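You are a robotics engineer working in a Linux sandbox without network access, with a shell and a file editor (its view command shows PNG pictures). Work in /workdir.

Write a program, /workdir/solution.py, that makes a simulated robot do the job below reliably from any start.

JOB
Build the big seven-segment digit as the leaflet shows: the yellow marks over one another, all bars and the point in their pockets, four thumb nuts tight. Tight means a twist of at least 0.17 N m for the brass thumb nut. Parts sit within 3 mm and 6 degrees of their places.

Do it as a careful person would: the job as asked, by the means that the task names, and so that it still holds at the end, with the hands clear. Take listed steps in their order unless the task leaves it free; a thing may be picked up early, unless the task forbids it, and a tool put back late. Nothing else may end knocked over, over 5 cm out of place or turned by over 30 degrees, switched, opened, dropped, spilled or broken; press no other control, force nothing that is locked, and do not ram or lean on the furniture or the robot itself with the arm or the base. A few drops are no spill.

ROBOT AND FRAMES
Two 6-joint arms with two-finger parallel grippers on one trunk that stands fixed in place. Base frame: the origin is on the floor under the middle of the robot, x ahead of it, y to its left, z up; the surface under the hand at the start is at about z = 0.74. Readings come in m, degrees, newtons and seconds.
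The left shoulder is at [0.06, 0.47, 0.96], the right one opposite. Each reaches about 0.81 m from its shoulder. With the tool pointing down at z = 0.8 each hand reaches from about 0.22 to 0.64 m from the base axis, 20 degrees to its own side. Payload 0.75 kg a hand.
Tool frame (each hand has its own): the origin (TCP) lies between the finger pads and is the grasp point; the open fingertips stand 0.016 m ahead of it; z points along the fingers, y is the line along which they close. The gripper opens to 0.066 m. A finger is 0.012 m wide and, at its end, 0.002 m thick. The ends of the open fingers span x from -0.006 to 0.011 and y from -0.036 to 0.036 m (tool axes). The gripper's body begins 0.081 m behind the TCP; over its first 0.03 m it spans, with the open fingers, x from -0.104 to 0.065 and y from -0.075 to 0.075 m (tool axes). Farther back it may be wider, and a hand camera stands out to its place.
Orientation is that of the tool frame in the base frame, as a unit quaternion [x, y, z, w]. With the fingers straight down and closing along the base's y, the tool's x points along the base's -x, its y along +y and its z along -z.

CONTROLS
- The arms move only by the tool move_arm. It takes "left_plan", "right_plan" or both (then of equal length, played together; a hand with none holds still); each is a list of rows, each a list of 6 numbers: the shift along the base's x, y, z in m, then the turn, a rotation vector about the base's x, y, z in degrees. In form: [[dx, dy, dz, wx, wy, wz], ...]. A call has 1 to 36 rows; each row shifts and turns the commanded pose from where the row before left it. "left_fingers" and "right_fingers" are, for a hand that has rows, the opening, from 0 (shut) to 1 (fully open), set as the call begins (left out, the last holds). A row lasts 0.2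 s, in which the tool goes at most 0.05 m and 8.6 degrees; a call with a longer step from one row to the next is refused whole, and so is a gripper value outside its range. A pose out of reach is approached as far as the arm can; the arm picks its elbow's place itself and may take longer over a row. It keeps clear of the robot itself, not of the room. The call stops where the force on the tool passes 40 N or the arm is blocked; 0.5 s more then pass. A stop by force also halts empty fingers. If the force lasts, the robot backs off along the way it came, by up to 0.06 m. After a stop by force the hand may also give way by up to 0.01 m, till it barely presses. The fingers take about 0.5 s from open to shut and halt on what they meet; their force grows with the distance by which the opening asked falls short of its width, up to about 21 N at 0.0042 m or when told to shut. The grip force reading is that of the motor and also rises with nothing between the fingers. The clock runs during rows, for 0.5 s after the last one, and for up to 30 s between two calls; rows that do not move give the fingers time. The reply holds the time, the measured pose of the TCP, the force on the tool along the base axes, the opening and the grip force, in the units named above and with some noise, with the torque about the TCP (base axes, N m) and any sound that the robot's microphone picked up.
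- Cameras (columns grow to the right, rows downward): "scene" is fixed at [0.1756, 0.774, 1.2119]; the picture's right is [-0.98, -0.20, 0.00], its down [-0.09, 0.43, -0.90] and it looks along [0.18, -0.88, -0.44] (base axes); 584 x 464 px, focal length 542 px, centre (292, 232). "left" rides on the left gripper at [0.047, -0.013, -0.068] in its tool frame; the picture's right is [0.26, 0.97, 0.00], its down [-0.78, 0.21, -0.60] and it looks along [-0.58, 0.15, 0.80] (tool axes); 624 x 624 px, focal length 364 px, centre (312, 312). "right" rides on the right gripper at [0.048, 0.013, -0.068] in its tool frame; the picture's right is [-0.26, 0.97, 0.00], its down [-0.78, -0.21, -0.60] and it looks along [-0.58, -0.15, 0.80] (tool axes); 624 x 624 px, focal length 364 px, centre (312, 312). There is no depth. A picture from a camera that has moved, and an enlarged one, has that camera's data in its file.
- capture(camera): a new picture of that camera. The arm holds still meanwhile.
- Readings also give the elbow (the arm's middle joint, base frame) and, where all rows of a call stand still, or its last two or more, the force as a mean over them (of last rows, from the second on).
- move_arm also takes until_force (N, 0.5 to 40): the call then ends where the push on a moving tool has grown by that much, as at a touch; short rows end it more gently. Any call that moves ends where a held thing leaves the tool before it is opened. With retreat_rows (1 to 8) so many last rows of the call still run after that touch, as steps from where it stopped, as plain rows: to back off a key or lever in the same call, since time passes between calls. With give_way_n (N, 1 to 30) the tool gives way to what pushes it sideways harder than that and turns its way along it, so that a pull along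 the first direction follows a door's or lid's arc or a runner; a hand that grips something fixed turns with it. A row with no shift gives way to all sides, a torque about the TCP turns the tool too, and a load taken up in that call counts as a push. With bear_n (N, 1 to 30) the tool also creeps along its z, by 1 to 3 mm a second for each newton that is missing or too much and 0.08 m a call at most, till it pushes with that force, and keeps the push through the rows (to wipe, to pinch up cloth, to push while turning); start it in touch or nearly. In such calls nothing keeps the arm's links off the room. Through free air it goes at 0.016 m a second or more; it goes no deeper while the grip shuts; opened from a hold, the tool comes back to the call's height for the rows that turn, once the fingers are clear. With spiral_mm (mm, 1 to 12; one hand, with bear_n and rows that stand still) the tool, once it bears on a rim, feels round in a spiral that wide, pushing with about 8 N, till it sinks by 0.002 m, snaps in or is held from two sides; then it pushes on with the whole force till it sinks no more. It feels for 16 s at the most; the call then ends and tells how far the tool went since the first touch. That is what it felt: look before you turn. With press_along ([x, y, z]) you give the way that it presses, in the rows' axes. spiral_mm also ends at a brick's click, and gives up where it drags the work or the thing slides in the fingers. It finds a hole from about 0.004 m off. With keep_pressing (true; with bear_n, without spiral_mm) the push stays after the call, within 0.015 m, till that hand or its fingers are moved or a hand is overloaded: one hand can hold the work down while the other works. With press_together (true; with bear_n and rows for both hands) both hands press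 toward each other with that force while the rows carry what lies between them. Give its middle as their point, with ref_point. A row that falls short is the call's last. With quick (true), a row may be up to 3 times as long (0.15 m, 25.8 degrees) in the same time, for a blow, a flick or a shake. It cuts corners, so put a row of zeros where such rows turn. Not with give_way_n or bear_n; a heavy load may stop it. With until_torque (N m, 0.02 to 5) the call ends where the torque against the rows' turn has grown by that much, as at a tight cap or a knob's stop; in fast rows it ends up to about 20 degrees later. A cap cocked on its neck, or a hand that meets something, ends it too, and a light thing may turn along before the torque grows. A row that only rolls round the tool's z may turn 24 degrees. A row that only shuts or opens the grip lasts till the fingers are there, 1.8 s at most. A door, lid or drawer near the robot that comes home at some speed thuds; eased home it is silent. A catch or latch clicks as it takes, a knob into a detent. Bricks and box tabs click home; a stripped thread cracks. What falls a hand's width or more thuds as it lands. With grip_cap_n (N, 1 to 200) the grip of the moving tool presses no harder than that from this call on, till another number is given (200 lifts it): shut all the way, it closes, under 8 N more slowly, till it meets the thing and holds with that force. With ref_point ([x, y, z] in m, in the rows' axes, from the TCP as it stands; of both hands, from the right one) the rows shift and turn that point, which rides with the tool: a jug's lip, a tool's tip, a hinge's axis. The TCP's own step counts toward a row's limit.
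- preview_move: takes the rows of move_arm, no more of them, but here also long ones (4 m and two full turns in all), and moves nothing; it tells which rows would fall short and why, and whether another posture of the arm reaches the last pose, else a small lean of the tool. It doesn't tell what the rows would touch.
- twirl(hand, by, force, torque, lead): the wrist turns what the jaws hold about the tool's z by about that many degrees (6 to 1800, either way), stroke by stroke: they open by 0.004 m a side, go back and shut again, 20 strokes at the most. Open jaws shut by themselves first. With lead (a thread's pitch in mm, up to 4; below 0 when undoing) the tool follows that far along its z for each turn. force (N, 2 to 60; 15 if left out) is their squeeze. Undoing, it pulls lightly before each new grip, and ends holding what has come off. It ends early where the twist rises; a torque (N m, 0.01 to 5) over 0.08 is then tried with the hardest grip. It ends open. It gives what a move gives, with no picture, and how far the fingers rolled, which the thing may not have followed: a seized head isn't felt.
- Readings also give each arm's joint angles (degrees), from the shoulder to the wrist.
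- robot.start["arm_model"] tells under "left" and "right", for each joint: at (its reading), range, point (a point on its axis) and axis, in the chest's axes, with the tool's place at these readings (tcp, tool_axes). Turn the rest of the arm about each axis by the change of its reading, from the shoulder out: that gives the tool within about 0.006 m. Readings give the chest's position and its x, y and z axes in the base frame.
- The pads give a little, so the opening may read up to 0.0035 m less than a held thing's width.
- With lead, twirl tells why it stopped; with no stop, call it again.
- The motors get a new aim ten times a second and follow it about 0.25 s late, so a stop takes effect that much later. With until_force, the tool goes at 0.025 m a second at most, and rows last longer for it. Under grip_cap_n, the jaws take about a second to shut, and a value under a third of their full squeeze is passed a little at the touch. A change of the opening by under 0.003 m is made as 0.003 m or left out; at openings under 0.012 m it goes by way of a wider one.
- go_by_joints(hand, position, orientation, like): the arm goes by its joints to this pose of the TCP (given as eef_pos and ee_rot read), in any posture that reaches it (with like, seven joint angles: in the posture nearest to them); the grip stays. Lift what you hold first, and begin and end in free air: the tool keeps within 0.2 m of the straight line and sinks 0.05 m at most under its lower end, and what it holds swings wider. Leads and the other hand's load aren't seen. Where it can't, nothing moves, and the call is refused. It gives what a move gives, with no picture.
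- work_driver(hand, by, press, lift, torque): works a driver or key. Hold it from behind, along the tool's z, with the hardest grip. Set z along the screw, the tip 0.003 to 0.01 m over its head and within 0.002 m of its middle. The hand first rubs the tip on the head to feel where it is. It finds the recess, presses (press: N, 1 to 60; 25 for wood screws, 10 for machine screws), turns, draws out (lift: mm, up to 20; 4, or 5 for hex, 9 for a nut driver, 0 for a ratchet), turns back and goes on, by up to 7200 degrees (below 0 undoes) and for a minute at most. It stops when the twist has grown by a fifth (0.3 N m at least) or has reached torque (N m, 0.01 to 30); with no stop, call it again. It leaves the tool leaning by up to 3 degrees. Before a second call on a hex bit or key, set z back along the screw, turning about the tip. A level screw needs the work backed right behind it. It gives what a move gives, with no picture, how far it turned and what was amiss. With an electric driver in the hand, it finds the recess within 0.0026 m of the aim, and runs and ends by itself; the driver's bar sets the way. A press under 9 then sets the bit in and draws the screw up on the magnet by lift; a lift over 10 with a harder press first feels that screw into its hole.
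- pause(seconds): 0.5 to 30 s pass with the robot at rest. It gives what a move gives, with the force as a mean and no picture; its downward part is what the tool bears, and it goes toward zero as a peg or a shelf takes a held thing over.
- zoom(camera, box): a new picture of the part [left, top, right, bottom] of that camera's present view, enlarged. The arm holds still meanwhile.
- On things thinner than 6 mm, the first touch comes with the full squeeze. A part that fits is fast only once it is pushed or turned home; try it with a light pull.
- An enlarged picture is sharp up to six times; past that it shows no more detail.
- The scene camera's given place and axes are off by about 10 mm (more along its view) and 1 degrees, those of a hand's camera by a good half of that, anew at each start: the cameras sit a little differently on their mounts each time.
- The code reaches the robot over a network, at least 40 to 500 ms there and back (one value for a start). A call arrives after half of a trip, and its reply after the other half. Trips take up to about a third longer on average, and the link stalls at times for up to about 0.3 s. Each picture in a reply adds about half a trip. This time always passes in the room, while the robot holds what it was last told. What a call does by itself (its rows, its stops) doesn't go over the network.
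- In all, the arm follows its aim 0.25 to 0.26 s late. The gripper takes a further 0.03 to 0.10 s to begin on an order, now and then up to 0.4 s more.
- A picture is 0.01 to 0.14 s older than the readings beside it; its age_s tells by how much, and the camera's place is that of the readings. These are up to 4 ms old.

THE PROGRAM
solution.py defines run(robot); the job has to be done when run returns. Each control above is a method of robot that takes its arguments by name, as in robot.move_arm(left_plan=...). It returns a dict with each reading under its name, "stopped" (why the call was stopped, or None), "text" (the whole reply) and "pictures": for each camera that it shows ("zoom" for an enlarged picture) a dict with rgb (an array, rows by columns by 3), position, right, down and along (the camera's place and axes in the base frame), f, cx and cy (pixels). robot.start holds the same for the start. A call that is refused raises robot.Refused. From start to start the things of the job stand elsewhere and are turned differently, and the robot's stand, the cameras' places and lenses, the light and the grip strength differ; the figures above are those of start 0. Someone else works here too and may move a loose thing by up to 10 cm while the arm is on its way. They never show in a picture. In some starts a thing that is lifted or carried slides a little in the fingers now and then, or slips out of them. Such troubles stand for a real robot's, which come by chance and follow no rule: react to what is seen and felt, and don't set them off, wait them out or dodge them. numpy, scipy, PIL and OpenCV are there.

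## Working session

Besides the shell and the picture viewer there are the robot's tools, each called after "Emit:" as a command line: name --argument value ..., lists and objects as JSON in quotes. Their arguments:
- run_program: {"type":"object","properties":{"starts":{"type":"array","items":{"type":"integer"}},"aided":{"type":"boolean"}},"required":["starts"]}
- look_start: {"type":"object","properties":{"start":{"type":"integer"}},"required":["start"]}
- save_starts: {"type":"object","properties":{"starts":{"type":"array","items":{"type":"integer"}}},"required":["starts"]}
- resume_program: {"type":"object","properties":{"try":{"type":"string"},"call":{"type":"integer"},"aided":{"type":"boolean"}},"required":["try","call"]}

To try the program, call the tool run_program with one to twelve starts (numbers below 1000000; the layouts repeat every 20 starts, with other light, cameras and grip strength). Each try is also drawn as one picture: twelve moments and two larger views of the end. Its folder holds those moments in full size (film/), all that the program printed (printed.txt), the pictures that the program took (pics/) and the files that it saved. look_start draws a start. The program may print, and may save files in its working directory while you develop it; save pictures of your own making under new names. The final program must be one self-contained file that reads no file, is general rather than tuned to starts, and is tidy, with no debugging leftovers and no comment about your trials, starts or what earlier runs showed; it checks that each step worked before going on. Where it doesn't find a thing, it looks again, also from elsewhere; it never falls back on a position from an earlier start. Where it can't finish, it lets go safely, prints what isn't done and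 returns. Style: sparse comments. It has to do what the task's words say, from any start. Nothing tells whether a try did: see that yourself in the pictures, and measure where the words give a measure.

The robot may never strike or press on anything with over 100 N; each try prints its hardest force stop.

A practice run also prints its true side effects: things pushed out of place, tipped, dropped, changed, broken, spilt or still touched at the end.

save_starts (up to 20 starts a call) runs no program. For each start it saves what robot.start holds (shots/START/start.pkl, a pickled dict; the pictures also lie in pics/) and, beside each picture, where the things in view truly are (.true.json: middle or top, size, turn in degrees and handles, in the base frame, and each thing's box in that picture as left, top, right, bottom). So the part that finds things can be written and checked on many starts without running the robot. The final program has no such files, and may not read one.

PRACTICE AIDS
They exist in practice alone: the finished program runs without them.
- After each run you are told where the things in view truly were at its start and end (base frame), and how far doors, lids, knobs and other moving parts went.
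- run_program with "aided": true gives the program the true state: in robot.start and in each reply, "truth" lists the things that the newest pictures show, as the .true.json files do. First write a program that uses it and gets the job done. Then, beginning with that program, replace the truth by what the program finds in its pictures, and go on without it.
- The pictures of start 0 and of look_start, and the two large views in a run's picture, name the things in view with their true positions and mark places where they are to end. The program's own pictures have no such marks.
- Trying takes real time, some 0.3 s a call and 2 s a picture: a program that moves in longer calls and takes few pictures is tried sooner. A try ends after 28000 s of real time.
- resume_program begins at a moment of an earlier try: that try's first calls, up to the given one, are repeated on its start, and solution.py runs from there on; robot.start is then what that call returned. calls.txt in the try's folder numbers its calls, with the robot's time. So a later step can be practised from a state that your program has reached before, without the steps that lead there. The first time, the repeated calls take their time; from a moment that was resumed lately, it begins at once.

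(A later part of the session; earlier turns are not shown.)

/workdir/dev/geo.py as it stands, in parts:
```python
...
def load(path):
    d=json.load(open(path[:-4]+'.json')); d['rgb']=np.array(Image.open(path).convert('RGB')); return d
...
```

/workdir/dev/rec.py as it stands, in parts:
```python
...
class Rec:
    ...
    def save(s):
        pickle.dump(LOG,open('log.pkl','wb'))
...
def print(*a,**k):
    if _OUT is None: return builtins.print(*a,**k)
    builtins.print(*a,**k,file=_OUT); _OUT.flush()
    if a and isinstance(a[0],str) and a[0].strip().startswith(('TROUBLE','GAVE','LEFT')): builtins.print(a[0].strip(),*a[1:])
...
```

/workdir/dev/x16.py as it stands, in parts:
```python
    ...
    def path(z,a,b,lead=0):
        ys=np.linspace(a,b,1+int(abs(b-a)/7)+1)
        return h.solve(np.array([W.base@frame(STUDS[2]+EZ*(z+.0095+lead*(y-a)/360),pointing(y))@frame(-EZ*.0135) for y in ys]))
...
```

```bash
cd /workdir && cat src/f_vision.py src/k_sight.py
```

```text
def ramp(value, start, end):
    return np.clip((value - start) / (end - start), 0, 1)


def tint(rgb):
    """How much red there is over green, and how much green over blue."""
    logs = np.log(rgb + np.float32(8))
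    return logs[..., 0] - logs[..., 1], logs[..., 1] - logs[..., 2]


def likeness(rgb, paint):
    """How much colours look like a paint rather than like the wooden tray, from 0 to 1."""
    (warm, dry), light = tint(rgb), rgb.mean(-1)
    if paint == GOLD:
        golden = np.maximum(ramp(dry - 1.6 * warm, 0.17, 0.37), ramp(dry, 0.68, 0.92))
        glare = ramp(rgb[..., :2].min(-1), 240, 250)
        return np.maximum(glare, golden * ramp(warm, -0.2, -0.05) * ramp(warm - 0.25 * dry, 0.5, 0.35))
    if paint == RED:
        return ramp(warm - 0.55 * dry, 0.08, 0.35)
    if paint == GREEN:
        return ramp(warm, 0, -0.2)
    if paint == PALE:
        return ramp(np.hypot(1.5 * (warm - 0.03), dry - 0.06), 0.36, 0.2) * ramp(light, 55, 85)
    if paint == DARK:
        return ramp(np.hypot(warm, dry - 0.05), 0.45, 0.25) * ramp(light, 130, 90)
    return np.ones_like(light)


def hidden(eye, points, solids, margin=0.0):
    """Which points lie behind any of these convex solids, seen from the eye."""
    result = np.zeros(len(points), bool)
    rays = points - eye
    reach = 1 - 0.6 * MM / np.linalg.norm(rays, axis=1)
    for planes in solids:
        slope = rays @ planes[:, :3].T
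        share = (margin - planes[:, :3] @ eye - planes[:, 3]) / np.where(slope == 0, 1e-12, slope)
        enter = np.where(slope < 0, share, 0).max(1)
        leave = np.where(slope >= 0, share, 1).min(1)
        result |= (enter < leave) & (enter < reach)
    return result


class Picture:
    """A hand camera's picture with the camera's true pose and whatever stands in front of the scene."""

    def __init__(self, data, gains, pose, blockers):
        self.rgb = np.where(data['rgb'] > 250, 255, np.clip((data['rgb'] + 8.0) * gains - 8, 0, 255)).astype(np.float32)
        self.size = np.array(self.rgb.shape[1::-1])
        self.focal, self.centre = data['f'], np.array([data['cx'], data['cy']]) - 0.5
        self.pose, self.blockers = pose, list(blockers)

    @property
    def eye(self):
        return self.pose[:3, 3]

    def local(self, points):
        return (points - self.eye) @ self.pose[:3, :3]

    def project(self, points):
        local = self.local(points)
        return local[..., :2] / np.maximum(local[..., 2:], 1e-3) * self.focal + self.centre

    def rays(self, pixels):
        flat = (np.asarray(pixels, float) - self.centre) / self.focal
        return np.concatenate([flat, np.ones_like(flat[..., :1])], -1) @ self.pose[:3, :3].T

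    def on_level(self, pixels, z):
        """Where the rays through these pixels meet the level z."""
        rays = self.rays(pixels)
        return self.eye + rays * (z - self.eye[2]) / np.minimum(rays[..., 2:], -1e-3)

    def shows(self, points, also=(), margin=0.7 * MM):
        pixels = self.project(points)
        inside = (pixels > 3).all(1) & (pixels < self.size - 4).all(1)
        inside[inside] = ~hidden(self.eye, points[inside], [*self.blockers, *also], margin)
        return inside

    def sample(self, pixels):
        pixels = pixels.astype(np.float32)
        return cv2.remap(self.rgb, pixels[..., 0], pixels[..., 1], cv2.INTER_LINEAR, borderMode=cv2.BORDER_REPLICATE)

    def colours_at(self, points):
        points = points[self.shows(points)]
        return self.sample(self.project(points)[None])[0] if len(points) else np.zeros((0, 3))

    def finger_colour(self):
        grid = np.mgrid[:self.size[0]:6, :self.size[1]:6].reshape(2, -1).T
        x, y = grid[hidden(self.eye, self.eye + 0.2 * self.rays(grid), self.blockers, -2 * MM)].T
        colours = self.rgb[y, x]
        return colours[colours.mean(1) <= np.percentile(colours.mean(1), 70)].mean(0)


def visible_edges(shape, pose, picture, others=()):
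    """The model's edge points that the picture can show, and which of them lie on an outline."""
    eye = apply(inv(pose), picture.eye)
    toward = unit(eye - shape.points)
    a, b = (shape.face_a * toward).sum(1), (shape.face_b * toward).sum(1)
    outline = (a * b < 0) | (shape.kinds == 2)
    chosen = np.flatnonzero(np.where(shape.kinds == 0, outline, np.maximum(a, b) > 0.1))
    chosen = chosen[picture.shows(apply(pose, shape.points[chosen]), others)]
    chosen = chosen[~hidden(eye, shape.points[chosen], shape.solids, -0.15 * MM)]
    return chosen, outline[chosen]


def find_edges(shape, pose, picture, chosen, outline, reach):
    """Looks across each edge for its image: the offsets in pixels, their quality and how the pose moves them."""
    points = apply(pose, shape.points[chosen])
    pixels, local = picture.project(points), picture.local(points)
    along = unit(picture.project(points + 1e-4 * shape.tangents[chosen] @ pose[:3, :3].T) - pixels)
    across = np.c_[along[:, 1], -along[:, 0]]
    inward = picture.project(points + 1e-4 * shape.inward[chosen] @ pose[:3, :3].T) - pixels
    across *= np.where((inward * across).sum(1) > 0, -1, 1)[:, None]
    scale = picture.focal / local[:, 2]
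    width = max(reach * np.median(scale), 1.2)
    stride = max(0.5, width / 8)
    offsets = np.arange(-round(2.5 * width / stride) - 7, round(2.5 * width / stride) + 8) * stride
    line = pixels[:, None] + across[:, None] * offsets[:, None]
    colours = sum(picture.sample(line + along[:, None] * shift) for shift in (-1.5, 0, 1.5)) / 3
    colours = cv2.GaussianBlur(colours, (7, 1), 1.2)
    slope = np.linalg.norm(np.gradient(colours, axis=1), axis=2)
    inner, outer = np.roll(colours, 4, 1), np.roll(colours, -4, 1)
    quality = ramp(np.linalg.norm(inner - outer, axis=2) / (colours.mean(2) + 40), 0.04, 0.25)
    for paint in set(shape.paints[chosen]) - {ANY}:
        rows = shape.paints[chosen] == paint
        within, without = likeness(inner[rows], paint), likeness(outer[rows], paint)
        match = np.where(outline[rows, None], within * (1 - 0.7 * without), np.maximum(within, without))
        quality[rows] *= 0.08 + 0.92 * ramp(match, 0.05, 0.7)
    quality *= (slope > np.roll(slope, 1, 1)) & (slope >= np.roll(slope, -1, 1))
    quality[:, :4] = quality[:, -4:] = 0
    rows, best = np.arange(len(chosen)), (quality * np.exp(-0.5 * (offsets / width) ** 2)).argmax(1).clip(1, None)
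    before, peak, after = (slope[rows, best + k] for k in (-1, 0, 1))
    found = offsets[best] + stride * np.clip((before - after) / np.minimum(2 * (before + after) - 4 * peak, -1e-6), -1, 1)
    push = np.c_[across, -(across * local[:, :2]).sum(1) / local[:, 2]] * scale[:, None] @ picture.pose[:3, :3].T
    noise = np.hypot(0.3, 0.1 * MM * scale)
    jacobian = np.c_[push, np.cross(points - pose[:3, 3], push), outline]
    return np.c_[found / noise, quality[rows, best], np.maximum(0.35 * width / noise, 1.5), jacobian / noise[:, None]]


class Fit:
    """A model's pose as fitted to pictures; support is the share of its edges that were found there.

    Bright paint may bleed over its outline, by about `glow` pixels.
    """

    def __init__(self, shape, pictures, guess, spread, reaches, others=(), axes=np.eye(3), start=None, glow=0.001):
        self.shape, self.pose = shape, guess if start is None else start
        self.support, self.matches, self.knowledge = 0.0, 0.0, np.zeros((7, 7))
        scaled = block_diag(axes.T, axes.T, 1) / np.r_[np.array(spread) * np.repeat([MM, np.pi / 180], 3), glow][:, None]
        prior = scaled.T @ scaled
        for reach in reaches:
            seen = [(picture, *visible_edges(shape, self.pose, picture, others)) for picture in pictures]
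            found = [find_edges(shape, self.pose, *view, reach * MM) for view in seen if len(view[1]) > 3]
            if not found:
                self.support, self.matches = 0.0, 0.0
                break
            table = np.concatenate(found)
            (offset, quality, tolerance), jacobian = table[:, :3].T, table[:, 3:]
            step, pull = np.zeros(7), prior @ np.r_[gap(guess, self.pose), 0]
            for _ in range(6):
                weight = quality / (1 + ((offset - jacobian @ step) / tolerance) ** 2)
                weight *= min(1, 25 * len(found) / (weight.sum() + 1e-9)) / (tolerance / 1.5)
                self.knowledge = jacobian.T @ (jacobian * weight[:, None])
                step = np.linalg.solve(self.knowledge + prior, jacobian.T @ (weight * offset) + pull)
            self.pose = nudged(self.pose, step[:6])
            self.glow = step[6]  #dbg
            self.matches = (np.sqrt(quality) * (np.abs(offset - jacobian @ step) < 3)).sum()
            self.support = self.matches / len(table)


GROUPS = ((SPACER,), (NUT,), (BAR, POINT))
LOOKOUTS = [(-0.08, 0.32), (0.08, 0.32), (0, 0.41)]
SEARCH_GRID = [(x, y, 0) for x in (-0.08, 0.06, 0.18) for y in (-0.41, -0.28, -0.14, 0, 0.14, 0.28, 0.41)]


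def kin(shape):
    return next((shapes for shapes in GROUPS if shape in shapes), (shape,))


def levelled(pose, z):
    return frame(np.r_[pose[:2, 3], z], turn(EZ, yaw_of(pose)))


class Workplace:
    """Both hands and what they know of the work."""

    def __init__(self, robot):
        self.robot, self.world = robot, World()
        self.hands = [Hand(robot, side, self.world) for side in ('left', 'right')]

    def use(self, hand):
        for other in self.hands:
            if other is not hand:
                other.park()
        return hand

    def nearest_hands(self, point):
        return sorted(self.hands, key=lambda hand: norm(hand.shoulder - point))

    def first_views(self):
        for hand in self.hands:
            yield hand.placed(hand.lens)
        for x, y in itertools.product((0.42, 0.3, 0.52), (0, 0.12, -0.12, 0.25, -0.25)):
            hand = self.use(self.nearest_hands(np.array([x, y + MM, TRAY]))[0])
            q, oblique = hand.viewpoints(np.array([x, y, TRAY]), 0.37, orientations(range(-60, 61, 20), range(-20, 11, 10)))
            if len(q):
                hand.travel(q[np.argmax(oblique)])
                yield hand.snap()

    def find_base(self):
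        for picture in self.first_views():
            fit = plates_in(picture, (BASE,), (-0.036, -0.012, 0.012, 0.036, 0.06)).get(BASE)
            if fit:
                self.world.things.append(Thing(BASE, levelled(fit.pose, TRAY)))
                self.world.things[0].seat = np.eye(4)
                return
        raise Trouble('the base is nowhere to be seen')

    def varied_views(self, hand):
        """Joint positions that show the plates, each as unlike those before as can be."""
        room, turned = self.world.gauge(hand.outline()), orientations(range(-180, 180, 30), (-30, 0, 30), (-25, 0, 25))
        targets = apply(self.world.base, [(0, 0, 0.01), (0, 0.12 * hand.sign, 0.01)])
        views = np.array([q for target in targets for q in hand.viewpoints(target, 0.25, turned)[0]
                          if hand.pose_at(q)[2, 3] > 0.885 and room(hand.pose_at(q)) > 0.028])
        scaled = views * (1, 2, 1.5, 1.5, 1.5, 0.6)
        chosen = [np.argmin(np.abs(views[:, 3:] - (0, 1.2, 0)).sum(1))]
        while len(chosen) < 16:
            chosen.append(np.argmax(np.min([np.linalg.norm(scaled - scaled[k], axis=1) for k in chosen], axis=0)))
        return views[chosen]

    def calibrate(self, hand):
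        """Learns how the arm and its camera differ from their readings, from pictures of the plates."""
        views, pictures, sightings = self.varied_views(self.use(hand)), [], []
        second = hand is not self.hands[0]
        plates = {thing.shape: thing.pose for thing in self.world.all(*PLATES) if second}
        for batch in (views[:8], views[8:12], views[12:]):
            for q in sorted(batch, key=lambda q: q[5]):
                hand.travel(q)
                pictures.append(hand.snap())
                for shape, fit in plates_in(pictures[-1], PLATES).items():
                    sightings.append(Sighting(pictures[-1], fit))
                    plates.setdefault(shape, fit.pose)
            if BASE not in plates or len({id(sighting.q) for sighting in sightings}) < 6:
                continue
            misfit = calibrate(hand, sightings, plates, second, False)
            for reaches in (COARSE[1:], FINE):
                views_now = [hand.placed(picture.data, picture.q, picture.width) for picture in pictures]
                fits = [(picture, Fit(shape, [picture], pose, (5, 5, 5, 1.5, 1.5, 1.5), reaches))
                        for picture in views_now for shape, pose in plates.items()]
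                refined = [Sighting(picture, fit) for picture, fit in fits if fit.support > 0.6 and fit.matches > 70]
                misfit = calibrate(hand, refined, plates, second, True) if len(refined) > 7 else [99]
            print('calibration', hand.side, len(misfit), np.median(misfit).round(1), np.max(misfit).round(1))  #dbg
            if np.median(misfit) < 3:
                self.world.forget(*self.world.all(*PLATES))
                self.world.things += [Thing(shape, pose) for shape, pose in plates.items()]
                self.world.all(BASE)[0].seat = np.eye(4)
                face = apply(self.world.base, raised(circle(0, 0, 35), 12))
                hand.balance(np.median(np.concatenate([picture.colours_at(face) for picture in views_now]), axis=0), BASE_TINT)
                return
        raise Trouble('the ' + hand.side + ' camera could not be calibrated')

    def plate_in(self, picture, shape):
        """A plate's pose, found by its mark or else near where it was; None if the picture does not show it."""
        marked = list(plates_in(picture, (shape,)).values())
        for guess in marked + self.world.all(shape):
            fit = Fit(shape, [picture], guess.pose, (6, 6, 4, 2, 2, 3), COARSE[1:], self.world.solids(*self.world.all(shape)))
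            if fit.support > 0.7 and fit.matches > 70:
                return fit.pose
        return None

    def observe(self, picture, groups=GROUPS):
        """Brings the list of loose things up to date with a picture."""
        world = self.world
        carried = [hand.held for hand in self.hands]
        for shapes in groups:
            if shapes[0] in PLATES:
                found = [Thing(shapes[0], pose) for pose in [self.plate_in(picture, shapes[0])] if pose is not None]
            else:
                found = [Thing(fit.shape, fit.pose) for fit in parts_in(world, picture, shapes)]
            for old in world.loose(*shapes):
                replaced = any(new.shape in PLATES or norm(new.middle - old.middle) < 0.012 for new in found)
                if old not in carried and (replaced or in_view(picture, old, 1.6, world.solids(old))):
                    world.forget(old)
            world.things += found

    def look(self, target, distance, radius=None, hands=None, unlike=None):
        for hand in hands or self.nearest_hands(target):
            if not hand.held:
                hand.open_wide()
            picture = self.use(hand).look(target, distance, radius, unlike)
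            if picture:
                return picture
        return None

    def survey(self, hand):
        for x, y in LOOKOUTS:
            picture = self.look(apply(self.world.base, (x, y * hand.sign, 0)), 0.29, hands=[hand])
            if picture:
                self.observe(picture)

    def search(self, shape, near, wanted, views):
        """Looks around a place, and ever farther from it, till so many loose things of this shape are known."""
        spots = [near] + sorted(apply(self.world.base, SEARCH_GRID), key=lambda spot: norm(spot - near))
        for spot, distance in [(spot, distance) for distance in (0.28, 0.19) for spot in spots][:views]:
            if len(self.world.loose(shape)) >= wanted:
                return
            picture = self.look(spot, distance)
            if picture:
                self.observe(picture, [kin(shape)])

    def check_base(self, picture):
        """Measures the place of what is built so far; tells whether the picture showed enough of it."""
        world, plate = self.world, self.world.topmost
        beneath = [thing for thing in world.all(*PLATES, SPACER) if thing.seat is not None and plate.shape is not BASE]
        others = world.solids(*beneath, plate)
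        guess = levelled(world.base, TRAY) @ plate.seat
        fit = Fit(plate.shape, [picture], guess, (1.5, 1.5, 0.4, 0.15, 0.15, 0.4), FINE, others)
        if 0 < fit.support < 0.7:
            wider = Fit(plate.shape, [picture], guess, (5, 5, 0.4, 0.15, 0.15, 1.5), COARSE[1:] + FINE[1:], others)
            fit = wider if wider.support > max(fit.support + 0.12, 0.7) else fit
        print(f'base s{fit.support:.2f} n{fit.matches:.0f}', E6(gap(fit.pose, plate.pose)), end=' ')  #dbg
        if fit.support > 0.6 and fit.matches > 25:
            world.put_base(fit.pose @ inv(plate.seat))
            return True
        if fit.support < 0.4 and fit.matches > 80 * fit.support > 0:
            raise Trouble('the base has moved')
        return False

    def relocate_base(self):
        """Finds what is built so far anew; tells whether it did."""
        plate = self.world.topmost
        for distance in (0.26, 0.33, 0.2):
            picture = self.look(plate.middle, distance)
            pose = picture and self.plate_in(picture, plate.shape)
            if pose is not None:
                self.world.put_base(levelled(pose @ inv(plate.seat), TRAY))
                self.check_base(picture)
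                return True
        return False

    def prepare(self):
        for hand in self.hands:
            hand.synchronise()
        if not self.world.things:
            self.find_base()
        for hand in self.hands:
            if not hand.calibrated:
                self.calibrate(hand)
                hand.calibrated = True
            self.survey(hand)
```

```bash
cd /workdir && cat dev/lib.py dev/seq.py dev/full.py dev/rec.py dev/mk.sh dev/final.sh dev/x40.py; ls runs/042_start755 | head -20; ls runs/042_start755/pics | wc -l; sed -n 940,990p runs/042_start755/calls.txt | cut -c1-150
```

```text
import glob,pickle,json,sys,time,os
for _f in sorted(glob.glob('/workdir/src/*.py')): exec(compile(open(_f).read(),_f,'exec'))
exec(open('/workdir/dev/rec.py').read())
LOG.append(('',{},{}))
from PIL import Image
from tile import tile
np.set_printoptions(suppress=True,linewidth=220,precision=2)
class FakeRobot:
    def __init__(s,start):
        s.start=start
        for p in start['pictures'].values(): p.setdefault('rgb',np.zeros((624,624,3),'u1')+np.array([22,19,14],'u1'))
def loadrun(name):
    """log entries with rgb attached (lazy path)"""
    d=f'/workdir/runs/{name}'; L=pickle.load(open(d+'/log.pkl','rb'))
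    F=[f for f in sorted(glob.glob(d+'/pics/*.png'),key=lambda f:int(os.path.basename(f).split('_')[0])) if not os.path.basename(f).startswith('000_')]
    P=[r for n,k,r in L[1:] if r['pictures']]
    for f,r in zip(F[::-1],P[::-1]): r["file"]=f
    return L,P
def data(r):
    d=dict(list(r['pictures'].values())[0]); d['rgb']=np.array(Image.open(r['file']).convert('RGB')); return d
def overlay(pic,items,gain=1.2,fingers=None,im=None):
    im=np.clip(pic.rgb*gain,0,255).astype('u1') if im is None else im
    for shape,pose,*col in items:
        c,o=visible_edges(shape,pose,pic)
        for u in pic.project(apply(pose,shape.points[c])): cv2.circle(im,(int(u[0]*16),int(u[1]*16)),14,col[0] if col else (255,0,255),-1,cv2.LINE_AA,4)
    return im
def picof(a,r):
    d=data(r); q=a.refined(r['q'],camera_pose(d)@inv(a.nominal_mount),2e-4)
    return a.placed(d,q,r['width'])
def calib_run(name,verbose=True):
    L,P=loadrun(name); rb=FakeRobot(L[0][2]); A={s:Hand(rb,s,World()) for s in ('left','right')}; plates={}; out=[]
    for side,a in A.items():
        pics=[picof(a,r) for r in P if r.get('tag')=='cal' and r['side']==side]
        S=[]
        for p in pics:
            for sh,f in plates_in(p,(BASE,BOARD,REFLECTOR)).items(): S.append(Sighting(p,f)); plates.setdefault(sh,f.pose)
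        m=calibrate(a,S,plates,side=='right',False); n0=len(S)
        for reaches in (COARSE[1:],FINE):
            pics=[a.placed(p.data,p.q,.066) for p in pics]; S=[]; F=[]
            for p in pics:
                for sh,g in plates.items():
                    f=Fit(sh,[p],g,(5,5,5,1.5,1.5,1.5),reaches)
                    if f.support>.6 and f.matches>70: S.append(Sighting(p,f)); F.append((p,f))
            m2=calibrate(a,S,plates,side=='right',True)
        out+=[(a.placed(p.data,p.q,.066),f.shape) for p,f in F]
        if verbose: print(name[9:],side[0],n0,len(S),'mis',np.median(m).round(1),m.max().round(1),'|',np.median(m2).round(1),m2.max().round(1),'off',np.degrees(a.offset),'cam',gap(a.mount,a.nominal_mount)*np.repeat([1000,57.3],3),'sh',a.shift*1000)
    if verbose: print('    ',*[(sh.name[:4],(p[:3,3]*1000).round(1).tolist(),np.degrees(rotvec(p)).round(2).tolist()) for sh,p in plates.items()])
    return A,plates,P,out
RUNS=[os.path.basename(f) for f in sorted(glob.glob('/workdir/runs/012*'))]

def cal_cached(name):
    f=f'/workdir/runs/{name}/cal.pkl'
    if not os.path.exists(f):
        A,plates,P,out=calib_run(name); pickle.dump(({s:(a.offset,a.mount,a.shift) for s,a in A.items()},{s.name:p for s,p in plates.items()}),open(f,'wb'))
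    c,pl=pickle.load(open(f,'rb')); L,P=loadrun(name); rb=FakeRobot(L[0][2]); A={s:Hand(rb,s,World()) for s in c}
    for s in c: A[s].offset,A[s].mount,A[s].shift=c[s]
    return A,{s:pl[s.name] for s in (BASE,BOARD,REFLECTOR)},P,L
def drawhull(im,pic,pts,col=(0,255,255)):
    l=pic.local(pts); H=ConvexHull(pts); E=[]
    for a,b in itertools.combinations(range(len(pts)),2):
        for t in np.linspace(0,1,12): E.append(pts[a]+(pts[b]-pts[a])*t)
    E=np.array(E); E=E[pic.local(E)[:,2]>.004]; u=np.clip(pic.project(E),-3000,3000)
    cv2.polylines(im,[(cv2.convexHull(u.astype('f4'))*16).astype('i4')],True,col,1,cv2.LINE_AA,4)
KIND={'white spacer':SPACER,'brass thumb nut':NUT,'red segment bar':BAR,'red decimal point':POINT}
BASES={0:(.385,-.08),2:(.385,-.08),1:(.385,.02),13:(.385,.02),8:(.385,-.03),5:(.435,-.13),7:(.435,-.03),9:(.435,-.03),16:(.435,-.03),11:(.435,.02),18:(.435,.02),3:(.485,-.03),4:(.485,-.03),6:(.485,-.03),14:(.485,-.03),17:(.485,-.03),12:(.485,-.08),15:(.485,-.08),19:(.485,-.08),10:(.535,-.08)}
def truth_parts(L,name,base):
    b=BASES[int(name.split('start')[1])%20]; M=base@inv(frame((*b,.749))); out=[]
    for n,k,r in L:
        for t in r.get('truth',[]):
            if t['name'] in KIND:
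                p=apply(M,t['centre'])
                if not any(norm(p-o[1])<.004 for o in out): out.append((KIND[t['name']],p,t['tilt'],t['yaw']))
    return out
def world_of(plates):
    W=World(); W.things=[Thing(s,p) for s,p in plates.items()]; W.all(BASE)[0].seat=np.eye(4); return W
def ckload(name,ck='prepared'):
    L,P=loadrun(name); rb=FakeRobot(L[0][2]); job=resumed(Workplace,rb,f'/workdir/runs/{name}/{ck}.ck')
    return job,L,P
def picj(job,r):
    h=job.hands[r['side']=='right']; h.q=r['q']; return h.placed(data(r),None,r['width'])
def errs(L,a,b):
    for i in range(a,min(b,len(L))):
        n,k,r=L[i]; sd='left' if 'left_plan' in k else 'right'
        print(i,n[:4],(r['err']*np.repeat([1e3,57.3],3)).round(1) if 'err' in r else '',round(r.get('lag',0)*1e3,1),r.get(sd+'_force',''),r.get('stopped') or '')
def heldov(job,r,gain=1.3):
    p=picj(job,r); it=[(SHAPES[n],T) for n,T,s in r['things'] if not r['held'] or n!=r['held'][0] or s is not None]
    if r['held']: it.append((SHAPES[r['held'][0]],p.tool@r['held'][1],(0,255,255)))
    return overlay(p,it,gain)
# seq.py RUN from to cols h [step]: tiles a try's pictures by number
import sys,glob,os
sys.path.insert(0,'/workdir/dev'); from tile import tile
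P=sorted(glob.glob(f'/workdir/runs/{sys.argv[1]}/pics/*.png'),key=lambda p:int(os.path.basename(p).split('_')[0]))
P=[p for p in P if int(sys.argv[2])<=int(os.path.basename(p).split('_')[0])<=int(sys.argv[3])][::int(sys.argv[6]) if len(sys.argv)>6 else 1]
print(' '.join(os.path.basename(p)[:-4] for p in P))
if len(sys.argv)>4: tile(P,'/workdir/view/a.jpg',int(sys.argv[4]),int(sys.argv[5]))
def main(robot):
    job=Builder(robot)
    try: job.build()
    except (Trouble,Capped) as e: print('GAVE UP',repr(e))
    job.finish()
    print('\nLEFT',[n for n,ps in STEPS if not all(job.done(p) for p in ps)],len(LOG),'calls')


import pickle, time, os
LOG=[]
CAP=[2200]
class Capped(Exception): pass
class Rec:
    def __init__(s,robot):
        s.r=robot; s.start=robot.start; s.Refused=robot.Refused
        s.add('start',{},robot.start)
    def add(s,name,kw,r):
        d={k:v for k,v in r.items() if k!='pictures'}
        d['pictures']={c:{a:b for a,b in p.items() if a!='rgb'} for c,p in r['pictures'].items()}
        LOG.append((name,kw,d))
    def __getattr__(s,name):
        def f(**kw):
            if len(LOG)==CAP[0]: LOG.append(LOG[-1]); raise Capped()
            r=getattr(s.r,name)(**kw); s.add(name,kw,r); return r
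        return f
    def save(s):
        pickle.dump(LOG,open('log.pkl','wb'))
def note(**k): LOG[-1][2].update(k)
np.set_printoptions(suppress=True,linewidth=200,precision=2)
def describe(world): return [(t.shape.name,t.pose.copy(),None if t.seat is None else t.seat.copy()) for t in world.things]
SHAPES={s.name:s for s in (BASE,BOARD,REFLECTOR,SPACER,NUT,BAR,POINT)}
def restore(world,things):
    world.things=[]
    for n,p,s in things:
        t=Thing(SHAPES[n],p); t.seat=s; world.things.append(t)
HANDKEYS='offset mount nominal_mount shift q command aim bias synced shut width parked calibrated grip origin gains'.split()
def checkpoint(job,name):
    st=dict(things=describe(job.world),call=len(LOG)-1+BASECALL[0],hands=[{k:getattr(h,k) for k in HANDKEYS}|dict(lens={k:v for k,v in h.lens.items() if k!='rgb'},held=h.held and job.world.things.index(h.held)) for h in job.hands])
    pickle.dump(st,open(f'{name}.ck','wb')); print('checkpoint',name,'call',st['call'])
BASECALL=[0]
def resumed(cls,robot,file):
    st=pickle.load(open(file,'rb')); BASECALL[0]=st['call']
    class R: pass
    old=robot.start; s=dict(old); s['pictures']={sd:h['lens']|dict(rgb=np.zeros((624,624,3),'u1')) for sd,h in zip(('left','right'),st['hands'])}
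    s.setdefault('chest position',[0,0,.96])
    for sd in ('left','right'):
        for k,v in (('_joint angles',[0,0,0,90,0,90,0]),('_eef_pos',[.3,0,1]),('_ee_rot',[0,1,0,0]),('_gripper_width',.066),('_grasp_force',0),('_force',[0,0,0]),('_torque',[0,0,0])): s.setdefault(sd+k,v)
    robot.start=s; job=cls(robot); restore(job.world,st['things'])
    for h,d in zip(job.hands,st['hands']):
        for k in HANDKEYS: setattr(h,k,d.get(k,getattr(h,k)))
        if 'gains' not in d: h.gains=np.ones(3)
        if 'aim' not in d: h.aim=h.forward(h.command)
        h.held=None if d['held'] is None else job.world.things[d['held']]
    pickle.dump(st,open('resumed.ck','wb'))
    return job
import builtins
_OUT=open('out.txt','a') if 'Builder' in globals() and not os.path.exists('lib.py') else None
def print(*a,**k):
    if _OUT is None: return builtins.print(*a,**k)
    builtins.print(*a,**k,file=_OUT); _OUT.flush()
    if a and isinstance(a[0],str) and a[0].strip().startswith(('TROUBLE','GAVE','LEFT')): builtins.print(a[0].strip(),*a[1:])
def truthshot(hand,nut,tag):
    hand.snap(); T=LOG[-1][2].get('truth',[])
    n=[x for x in T if 'nut' in x['name'] and norm(np.array(x['centre'])-nut.middle)<.04]; r=[x['yaw'] for x in T if 'reflector' in x['name'] or 'board' in x['name'] or 'base' in x['name']]
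    print('' if tag=='mid' else '\n','TRUE',tag,(nut.seat[:2,3]*1e3).round().astype(int).tolist(),[(x['yaw'],x['centre'][2]) for x in n],r[:1],round(nut.turned),round(nut.twist,2),end=' ')
#!/bin/bash
cat $(ls src/*.py | grep -v z_run) dev/rec.py "$@" > solution.py
cat >> solution.py <<'F'
def run(robot):
    robot=Rec(robot)
    try: main(robot)
    finally: robot.save()
F
python3 -c "compile(open('solution.py').read(),'s','exec')"
#!/bin/bash
cd /workdir
cat src/*.py | grep -v '#dbg$' > solution.py
python3 dev/lint.py solution.py
# fault drills on the plates (debug only): stops after the reflector
import zlib
def main(robot):
    job=Builder(robot); mode=zlib.crc32(repr(robot.start['left_eef_pos']).encode())%3; done=set()
    print('MODE',mode)
    def once(key):
        if key in done: return False
        done.add(key); return True
    def shift(): job.world.put_base(job.world.base@frame(np.array([5,-6,0])*MM,turn(EZ,2)))
    _swung,_lower,_thread=Carrier.swung,Carrier.lower,Carrier.thread
    def swung(self,hand):
        r=_swung(self,hand)
        if mode==0 and hand.held.pose[2,3]<TRAY+.062 and once(('s',hand.held.shape.name)): print(' FORCED swing',end=''); return True
        return r
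    def thread(self,hand,seat,height,spread,attempt):
        r=_thread(self,hand,seat,height,spread,attempt); name=hand.held.shape.name
        if r and hand.held.shape in PLATES and height<.03 and mode==0 and once(('t',name)): print(' FORCED again',end=''); return False
        return r
    _deliver=Carrier.deliver
    def deliver(self,plan):
        thing=plan.hand.held
        if thing.shape in PLATES and plan.final and mode==2 and once(thing.shape.name):
            hand=plan.hand; seat=inv(self.world.base)@plan.goal
            hand.travel(hand.solve(moved(self.aim(hand,seat)[0],EZ*hover_of(thing.shape)))); self.check_grip(hand)
            off=seat@frame(np.array([0,4,0])*MM)
            hand.sink(*self.aim(hand,off),(RIMS[thing.shape][0][0]+.5)*MM,1.5*MM,SHAPE_LEVERS[thing.shape])
            self.release(hand,HOVER); shift(); raise Trouble('FORCED left on the studs')
        _deliver(self,plan)
        if thing.shape in PLATES and plan.final and mode==1 and once(thing.shape.name):
            self.world.forget(thing); shift(); raise Trouble('FORCED fell on its seat')
    Carrier.swung,Carrier.thread,Carrier.deliver=swung,thread,deliver
    del STEPS[3:]
    CAP[0]=1000
    try:
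        while not job.persist(job.prepare): pass
        for _,places in STEPS: job.fill(places)
    except (Trouble,Capped) as e: print('GAVE UP',repr(e))
    job.finish()
    print('\nLEFT',[n for n,ps in STEPS if not all(job.done(p) for p in ps)],len(LOG),'calls mode',mode)
calls.txt
film
film.png
pics
printed.txt
solution.py
368
940 1601.9 s move_arm
941 1603.2 s move_arm
942 1604.3 s move_arm
943 1605.4 s move_arm
944 1606.5 s move_arm
945 1607.6 s move_arm
946 1608.7 s move_arm
947 1609.8 s move_arm
948 1612.2 s move_arm
949 1613.3 s move_arm
950 1618.2 s move_arm
951 1618.5 s capture
952 1621.5 s move_arm
953 1621.7 s capture
954 1625.8 s move_arm
955 1626.0 s capture
956 1630.8 s move_arm
957 1631.0 s zoom
958 1635.8 s move_arm
959 1636.0 s zoom
960 1637.2 s move_arm
961 1638.4 s move_arm
962 1639.6 s move_arm
963 1640.7 s move_arm
964 1641.8 s move_arm
965 1643.2 s move_arm
966 1644.3 s move_arm
967 1645.4 s move_arm
968 1646.5 s move_arm
969 1648.9 s move_arm
970 1650.0 s move_arm
971 1655.0 s move_arm
972 1655.2 s capture
973 1658.2 s move_arm
974 1658.4 s capture
975 1662.5 s move_arm
976 1662.8 s capture
977 1667.8 s move_arm
978 1668.0 s zoom
979 1672.3 s move_arm
980 1672.5 s zoom
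981 1673.8 s move_arm
982 1675.1 s move_arm
983 1676.2 s move_arm
984 1677.3 s move_arm
985 1678.5 s move_arm
986 1679.8 s move_arm
987 1680.9 s move_arm
988 1683.2 s move_arm
989 1684.3 s move_arm
990 1689.3 s move_arm
```

```bash
cd /workdir && python3 dev/seq.py 042_start755 880 1045; grep -n -E "capture|zoom" runs/042_start755/calls.txt | awk -F: '{print $2}' | awk '$1>640 && $1<800 {printf "%s%s ",$1,substr($4,1,1)}'; echo; wc -l runs/042_start755/calls.txt; ls runs/042_start755/pics | sort -n | tail -3; cat runs/042_start755/pics/962_*.json | head -40; cat runs/042_start755/printed.txt | head
```

```text
883_right 900_right 903_right 906_zoom 908_zoom 919_right 930_right 933_right 936_zoom 938_zoom 949_right 962_right 965_right 978_right 981_right 985_right 987_right 989_right 991_right 993_right 995_right 997_zoom 999_zoom 1011_right 1013_right 1015_right 1017_zoom 1019_zoom 1033_right 1035_right 1037_right 1039_zoom 1041_zoom
642z 644z 658c 676c 679c 682z 684z 696c 710c 713c 716z 718z 730c 742c 745c 748z 750z 762c 776c 779c 782z 784z 796c 
1194 runs/042_start755/calls.txt
1245_zoom.png
1247_zoom.json
1247_zoom.png
{"position": [0.4167, -0.1739, 0.8841], "right": [-0.9458, 0.3243, 0.0216], "down": [0.2805, 0.7807, 0.5584], "along": [0.1642, 0.5342, -0.8293], "f": 364.5, "cx": 312.0, "cy": 312.0, "age_s": 0.021}Stopped: the fingers met something above the point
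Not done: the upright bars and the point, the four tight nuts
```

```bash
cd /workdir && grep -E "capture|zoom" runs/042_start755/calls.txt | awk '$1>780 && $1<1000 {printf "%s%s ",$1,substr($4,1,1)}'; echo; head -5 runs/042_start755/calls.txt; cat src/g_plates.py src/h_parts.py
```

```text
782z 784z 796c 806c 809c 812z 814z 825c 842c 845c 848z 850z 861c 871c 874c 877z 879z 890c 903c 906c 919c 922c 925c 927c 929c 931c 933c 935c 937z 939z 951c 953c 955c 957z 959z 972c 974c 976c 978z 980z 991c 993c 995z 997z 
1 0.9 s go_by_joints
2 1.8 s go_by_joints
3 9.9 s move_arm
4 11.4 s move_arm
5 19.4 s move_arm


COARSE, FINE = (9, 6, 3, 1.5, 0.7, 0.4), (2.5, 1.2, 0.6, 0.3)


def blobs(picture, paint, least=12):
    """Outlines of the patches of this paint."""
    mask = (likeness(cv2.blur(picture.rgb, (3, 3)), paint) > 0.5).astype(np.uint8)
    mask = cv2.morphologyEx(mask, cv2.MORPH_OPEN, np.ones((3, 3), np.uint8))
    outlines = cv2.findContours(mask, cv2.RETR_EXTERNAL, cv2.CHAIN_APPROX_NONE)[0]
    return [outline[:, 0] for outline in outlines if cv2.contourArea(outline) >= least]


def extent(points):
    """Middle, length, width and heading of the smallest level rectangle around these points."""
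    middle, (length, width), heading = cv2.minAreaRect((points[:, :2] / MM).astype(np.float32))
    if length < width:
        length, width, heading = width, length, heading + 90
    return np.r_[np.array(middle) * MM, points[0, 2]], length, width, heading


def plates_in(picture, shapes, levels=(-0.012, 0.012, 0.036, 0.06)):
    """Fits of the plates whose yellow marks show in the picture."""
    face = np.array([(x, y, 0.0) for x in (-78, -70, 70, 85) for y in (-25, 0, 25)]) * MM
    found = {}
    for outline, level in itertools.product(blobs(picture, GOLD, 150), levels):
        middle, length, width, heading = extent(picture.on_level(outline, TRAY + level))
        if not (45 < length < 95 and 7 < width < 0.55 * length):
            continue
        for shape, side in itertools.product(shapes, (90, -90)):
            rotation = turn(EZ, heading + side)
            guess = frame(middle - rotation @ shape.mark, rotation)
            colours = picture.colours_at(apply(guess, face + EZ * shape.mark[2]))
            if len(colours) < 4 or likeness(colours, shape.paint).mean() < 0.6:
                continue
            fit = Fit(shape, [picture], guess, (20, 20, 20, 6, 6, 6), COARSE)
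            if fit.support > 0.6 and fit.matches > max(90, found[shape].matches if shape in found else 0):
                found[shape] = fit
    return found


def cross_matrix(v):
    return np.cross(np.eye(3), v)


class Sighting:
    """A plate's pose relative to a hand camera, at known joint readings."""

    def __init__(self, picture, fit):
        self.q, self.shape, self.seen = picture.q, fit.shape, inv(picture.pose) @ fit.pose
        carried = np.block([[np.eye(3), -cross_matrix(fit.pose[:3, 3] - picture.eye)], [np.zeros((3, 3)), np.eye(3)]])
        wobble = carried @ np.diag(np.repeat([0.35 * MM, np.radians(0.08)], 3) ** 2) @ carried.T
        self.weights = np.linalg.cholesky(np.linalg.inv(np.linalg.inv(fit.knowledge[:6, :6] + np.eye(6) * 100) + wobble)).T


def calibrate(arm, sightings, plates, fixed_base, trusted):
    """Finds the arm's joint offsets and camera mount, and the plates' poses; returns each sighting's misfit."""
    shapes = [shape for shape in plates if any(sighting.shape is shape for sighting in sightings)]
    level = {shape: frame(plates[shape][:3, 3] * (1, 1, 0) + EZ * TRAY, turn(EZ, yaw_of(plates[shape]))) for shape in shapes}
    degree = np.pi / 180
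    spread = [np.full(6, 2 * degree), np.repeat([5 * MM, 0.7 * degree], 3), np.array([25 if fixed_base else 0.1] * 2 + [25]) * MM]
    for shape in shapes:
        loose = 1e-4 if fixed_base else 1
        tilt = 0.001 if angle(plates[shape][:3, 2], plates[BASE][:3, 2]) < 1.5 and trusted else 1
        spread.append([loose, loose, 1e-5, 1e-4, 1e-4, loose] if shape is BASE else [1, 1, 1, tilt, tilt, 1])
    spread = np.concatenate(spread)

    def adopt(x):
        x = x * spread
        arm.offset, arm.mount, arm.shift = x[:6], nudged(arm.nominal_mount, x[6:12]), x[12:15]
        plates.update({shape: nudged(level[shape], step) for shape, step in zip(shapes, x[15:].reshape(-1, 6))})
        return np.array([s.weights @ gap(arm.pose_at(s.q) @ arm.mount @ s.seen, plates[s.shape]) for s in sightings])

    x, trust = np.zeros(len(spread)), np.ones((len(sightings), 1))
    for tolerance in (300, 30, 10, 5, 4, 4):
        misfit = adopt(x)
        slopes = np.array([((adopt(x + step) - misfit) * trust).ravel() * 1e4 for step in np.eye(len(x)) * 1e-4])
        x = x - np.linalg.solve(slopes @ slopes.T + np.eye(len(x)), slopes @ (misfit * trust).ravel() + x)
        trust = (1 + (adopt(x) ** 2).sum(1, keepdims=True) / tolerance ** 2) ** -0.5
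    return np.linalg.norm(adopt(x), axis=1)


def postures(shape):
    """Orientations in which a small part may be found."""
    def around(tilt, axis, span, step):
        return [turn(EZ, yaw) @ turn(axis, tilt) for yaw in range(0, span, step)]
    if shape is SPACER:
        return [np.eye(3)] + around(90, EY, 180, 15) + around(50, EY, 360, 30)
    if shape is NUT:
        return [rotation for tilt in (0, 180) for rotation in around(tilt, EY, 30, 10)] + [
            rotation for tilt in (27, 42, 56, 88) for rotation in around(tilt, EY, 360, 24)]
    if shape is POINT:
        return [np.eye(3), turn(EY, 180)] + around(85, EY, 360, 20)
    return around(0, EX, 180, 8) + around(180, EX, 180, 12) + around(88, EX, 360, 12) + around(45, EX, 360, 12)


def resting(shape, rotation, middle, floor):
    """The pose with the shape's middle over this place and its lowest corner on the floor."""
    lowest = ((shape.corners - shape.middle) @ rotation[2]).min()
    return frame(np.r_[middle[:2], floor - lowest] - rotation @ shape.middle, rotation)


def standing_out(light, length):
    """How much brighter each pixel is than the brightest streak of this length that runs through it."""
    size, background = int(length) | 1, np.zeros_like(light)
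    for heading in np.arange(12) * np.pi / 12:
        end = np.array([np.cos(heading), np.sin(heading)]) * (size // 2)
        ends = [(size // 2 + side * end).round().astype(int) for side in (1, -1)]
        streak = cv2.line(np.zeros((size, size), np.uint8), *ends, 1)
        background = np.maximum(background, cv2.morphologyEx(light, cv2.MORPH_OPEN, streak))
    return np.log((light + 8) / (background + 8))


class PaintMap:
    """A picture's likeness to one paint, at a coarse scale, for matching silhouettes."""
    BORDER = 120

    def __init__(self, picture, paint):
        distance = norm(picture.on_level(picture.size * (0.5, 0.4), TRAY) - picture.eye)
        self.picture, self.zoom = picture, min(1.0, 1500 * min(distance, 0.4) / picture.focal)
        small = cv2.resize(picture.rgb, None, fx=self.zoom, fy=self.zoom, interpolation=cv2.INTER_AREA)
        small, metre = cv2.GaussianBlur(small, (3, 3), 0.6), picture.focal * self.zoom / min(distance, 0.4)
        alike = likeness(small, paint)
        if paint == PALE:
            _, labels, sizes, _ = cv2.connectedComponentsWithStats((alike > 0.5).astype(np.uint8))
            large = cv2.dilate(((sizes[:, 2:4].max(1) > 0.06 * metre)[labels] & (labels > 0)).astype(np.uint8), None)
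            alike = np.where(large, alike * ramp(standing_out(small.mean(2), 0.036 * metre), 0.04, 0.14), alike)
        self.map = np.pad(alike, self.BORDER).astype(np.float32)
        for outline in cv2.findContours((self.map > 0.5).astype(np.uint8), cv2.RETR_LIST, cv2.CHAIN_APPROX_NONE)[0]:
            if 0 < cv2.contourArea(outline, True) < (0.011 * metre) ** 2:
                cv2.fillPoly(self.map, [outline], 1)

    def pixels(self, points):
        return (self.picture.project(points) + 0.5) * self.zoom - 0.5 + self.BORDER

    def source(self, pixels):
        return (np.asarray(pixels) - self.BORDER + 0.5) / self.zoom - 0.5

    def outlines(self, hulls, pose):
        return [cv2.convexHull(self.pixels(apply(pose, hull)).clip(-9e3, 9e3).astype(np.float32))[:, 0] for hull in hulls]

    def match(self, shape, pose, slack=0):
        """How well the silhouette covers paint and only paint, and the pose moved to where it does so best."""
        outlines = self.outlines(shape.hulls, pose)
        low = np.concatenate(outlines).min(0).astype(int) - 4
        mask = np.zeros(np.minimum(np.concatenate(outlines).max(0).astype(int) + 6 - low, 200)[::-1], np.uint8)
        for outline in outlines:
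            cv2.fillConvexPoly(mask, ((outline - low) * 8).astype(np.int32), 1, shift=3)
        (left, top), (height, width) = low - slack, np.array(mask.shape) + 2 * slack
        window = self.map[max(top, 0):top + height, max(left, 0):left + width]
        if window.shape != (height, width):
            return 0.0, pose
        rim = cv2.dilate(mask, np.ones((7, 7), np.uint8)) - cv2.dilate(mask, np.ones((3, 3), np.uint8))
        template = (mask / max(mask.sum(), 1) - 0.8 * rim / max(rim.sum(), 1)).astype(np.float32)
        _, score, _, where = cv2.minMaxLoc(cv2.matchTemplate(window, template, cv2.TM_CCORR))
        middle = apply(pose, shape.middle)
        return score, moved(pose, self.picture.on_level(self.source(self.pixels(middle) + where - slack), middle[2]) - middle)

    def erase(self, hulls, pose):
        if self.picture.local(apply(pose, np.concatenate(hulls)))[:, 2].min() > 0.01:
            for outline in self.outlines(hulls, pose):
                cv2.fillConvexPoly(self.map, outline.round().astype(np.int32), 0)
                cv2.polylines(self.map, [outline.round().astype(np.int32)], True, 0, 4)


def fit_resting(world, shape, pictures, guess, leeway, others=()):
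    """Fits a part that lies on something: its lowest corner stays at the height that it has in the guess."""
    floor, flat = apply(guess, shape.corners)[:, 2].min(), abs(guess[2, 2]) > 0.995
    fit, tilt = None, 0.3 if flat else 10
    for reaches in ((leeway, leeway * 0.6, 0.8), (0.8, 0.4, 0.25)):
        fit = Fit(shape, pictures, guess, (6, 6, 0.5, tilt, tilt, 12), reaches, others, start=fit and fit.pose)
        guess = resting(shape, (guess if flat else fit.pose)[:3, :3], apply(fit.pose, shape.middle), floor)
    if shape in (SPACER, POINT):
        x, y, _ = fit.pose[:3, 2]
        heading = yaw_of(guess) if flat else math.degrees(math.atan2(y, x))
        fit.pose[:3, :3] = guess[:3, :3] if flat else turn(EZ, heading) @ turn(EY, tilt_of(fit.pose))
    corners = apply(fit.pose, shape.corners)
    inset = apply(fit.pose, shape.middle + 0.75 * (shape.corners - shape.middle))
    fit.afloat = abs((corners[:, 2] - world.floor(inset)).min())
    return fit


def identify(world, paints, shapes, pixel):
    """The best fit of any of these shapes, in any posture, around a pixel."""
    picture, best = paints.picture, None
    spot = picture.on_level(pixel, TRAY + 0.012)
    spot = picture.on_level(pixel, world.floor(spot) + 0.012)
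    for floor in set(world.floor(spot + raised(circle(0, 0, 16, 6), 0)).round(3)):
        guesses = []
        for shape in shapes:
            for rotation in postures(shape):
                guess = resting(shape, rotation, spot, floor)
                middle = apply(guess, shape.middle)
                guess = moved(guess, picture.on_level(pixel, middle[2]) - middle)
                guesses.append((*paints.match(shape, guess, 24 if shape is BAR else 10), shape))
        guesses = sorted((entry for entry in guesses if entry[0] > 0.3), key=lambda entry: -entry[0])
        upright = [entry for entry in guesses if entry[1][2, 2] > 0.99][:3]
        if SPACER in shapes:
            upright.append((0, frame(picture.on_level(pixel, floor + SPACER.height) - EZ * SPACER.height), SPACER))
        for _, guess, shape in upright + [entry for entry in guesses[:8] if entry[1][2, 2] < 0.99]:
            fit = fit_resting(world, shape, [picture], guess, 2.5)
            fit.cover = paints.match(shape, fit.pose)[0]
            fit.merit = fit.support + 0.6 * fit.cover + 0.04 * (guess[2, 2] > 0.99) - 0.15 * ramp(fit.afloat, 0.003, 0.008)
            if best is None or fit.merit > best.merit:
                best = fit
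    return best


def parts_in(world, picture, shapes):
    """Fits of the loose small parts of these shapes, all of one paint, that the picture shows whole."""
    paints, found = PaintMap(picture, shapes[0].paint), []
    for thing in world.things:
        if thing.seat is not None and thing.shape in shapes:
            paints.erase(thing.shape.hulls, thing.pose)
        elif thing.shape in PLATES and BAR not in shapes:
            paints.erase([thing.shape.points[thing.shape.paints == GOLD]], thing.pose)
            if SPACER in shapes and thing.shape is not REFLECTOR:
                paints.erase(thing.shape.hulls[1:], thing.pose)
    tried = np.zeros(paints.map.shape, np.uint8)
    for _ in range(60):
        solid = cv2.morphologyEx((paints.map > 0.5).astype(np.uint8), cv2.MORPH_CLOSE, np.ones((3, 3), np.uint8))
        solid = cv2.morphologyEx(solid, cv2.MORPH_OPEN, np.ones((5, 5), np.uint8))
        _, thickness, _, pixel = cv2.minMaxLoc(cv2.distanceTransform(solid, cv2.DIST_L2, 3) * (tried == 0))
        if thickness < 2:
            break
        labels = cv2.connectedComponents(solid)[1]
        blob = labels == labels[pixel[::-1]]
        spot = picture.on_level(paints.source(pixel), TRAY + 0.012)
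        pixel_size = picture.local(spot)[2] / picture.focal / paints.zoom
        x, y, _ = apply(inv(world.base), spot)
        sprawls = np.ptp(np.argwhere(blob), axis=0).max() * pixel_size > (0.16 if BAR in shapes else 0.07)
        if sprawls or not (-0.24 < x < (0.16 if -0.15 < y < 0.33 else 0.24) and -0.47 < y < 0.5):
            tried[blob] = 1
            continue
        cv2.circle(tried, pixel, int(np.clip(0.011 / pixel_size, 3, 60)), 1, -1)
        fit = identify(world, paints, shapes, paints.source(pixel)) if thickness * pixel_size > 0.003 else None
        covers = fit and fit.cover > (0.3 if fit.shape is SPACER and fit.support > 0.65 else 0.5)
        if covers and fit.support > 0.55 and fit.matches > 25:
            paints.erase(fit.shape.hulls, fit.pose)
            if in_view(picture, fit, 1.5 if fit.shape is POINT else 1.05):
                found.append(fit)
    return found


def in_view(picture, thing, swell, others=()):
    """Whether the picture shows the whole of a thing's place, swollen by this factor."""
    shape = thing.shape
    return picture.shows(apply(thing.pose, shape.middle + swell * (shape.cloud[::5] - shape.middle)), others).all()
```

```bash
cd /workdir && python3 - <<'E'
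import sys; sys.path.insert(0,'dev')
from PIL import Image
import numpy as np
ims=[]
for n in (949,962,965,978):
    im=Image.open(f'runs/042_start755/pics/{n}_right.png').convert('RGB').crop((150,200,450,500)).resize((600,600),Image.LANCZOS)
    ims.append(np.clip(np.array(im)*1.3,0,255).astype('u1'))
Image.fromarray(np.vstack([np.hstack(ims[:2]),np.hstack(ims[2:])])).save('view/a.jpg',quality=88)
import json
for n in (936,938,949,962,965,978,981):
    import glob
    j=json.load(open(glob.glob(f'runs/042_start755/pics/{n}_*.json')[0])); print(n,j['position'],j['along'])
E
```

```text
936 [0.5609, -0.4239, 0.9147] [0.1641, 0.245, -0.9555]
938 [0.5573, -0.4664, 0.8946] [0.1525, 0.5612, -0.8135]
949 [0.4134, -0.1745, 0.9154] [0.168, 0.5489, -0.8188]
962 [0.4167, -0.1739, 0.8841] [0.1642, 0.5342, -0.8293]
965 [0.4182, -0.1566, 0.9313] [0.1656, 0.3624, -0.9172]
978 [0.4172, -0.1507, 0.8993] [0.1673, 0.3182, -0.9331]
981 [0.4168, -0.1523, 0.9471] [0.1633, 0.3123, -0.9359]
```

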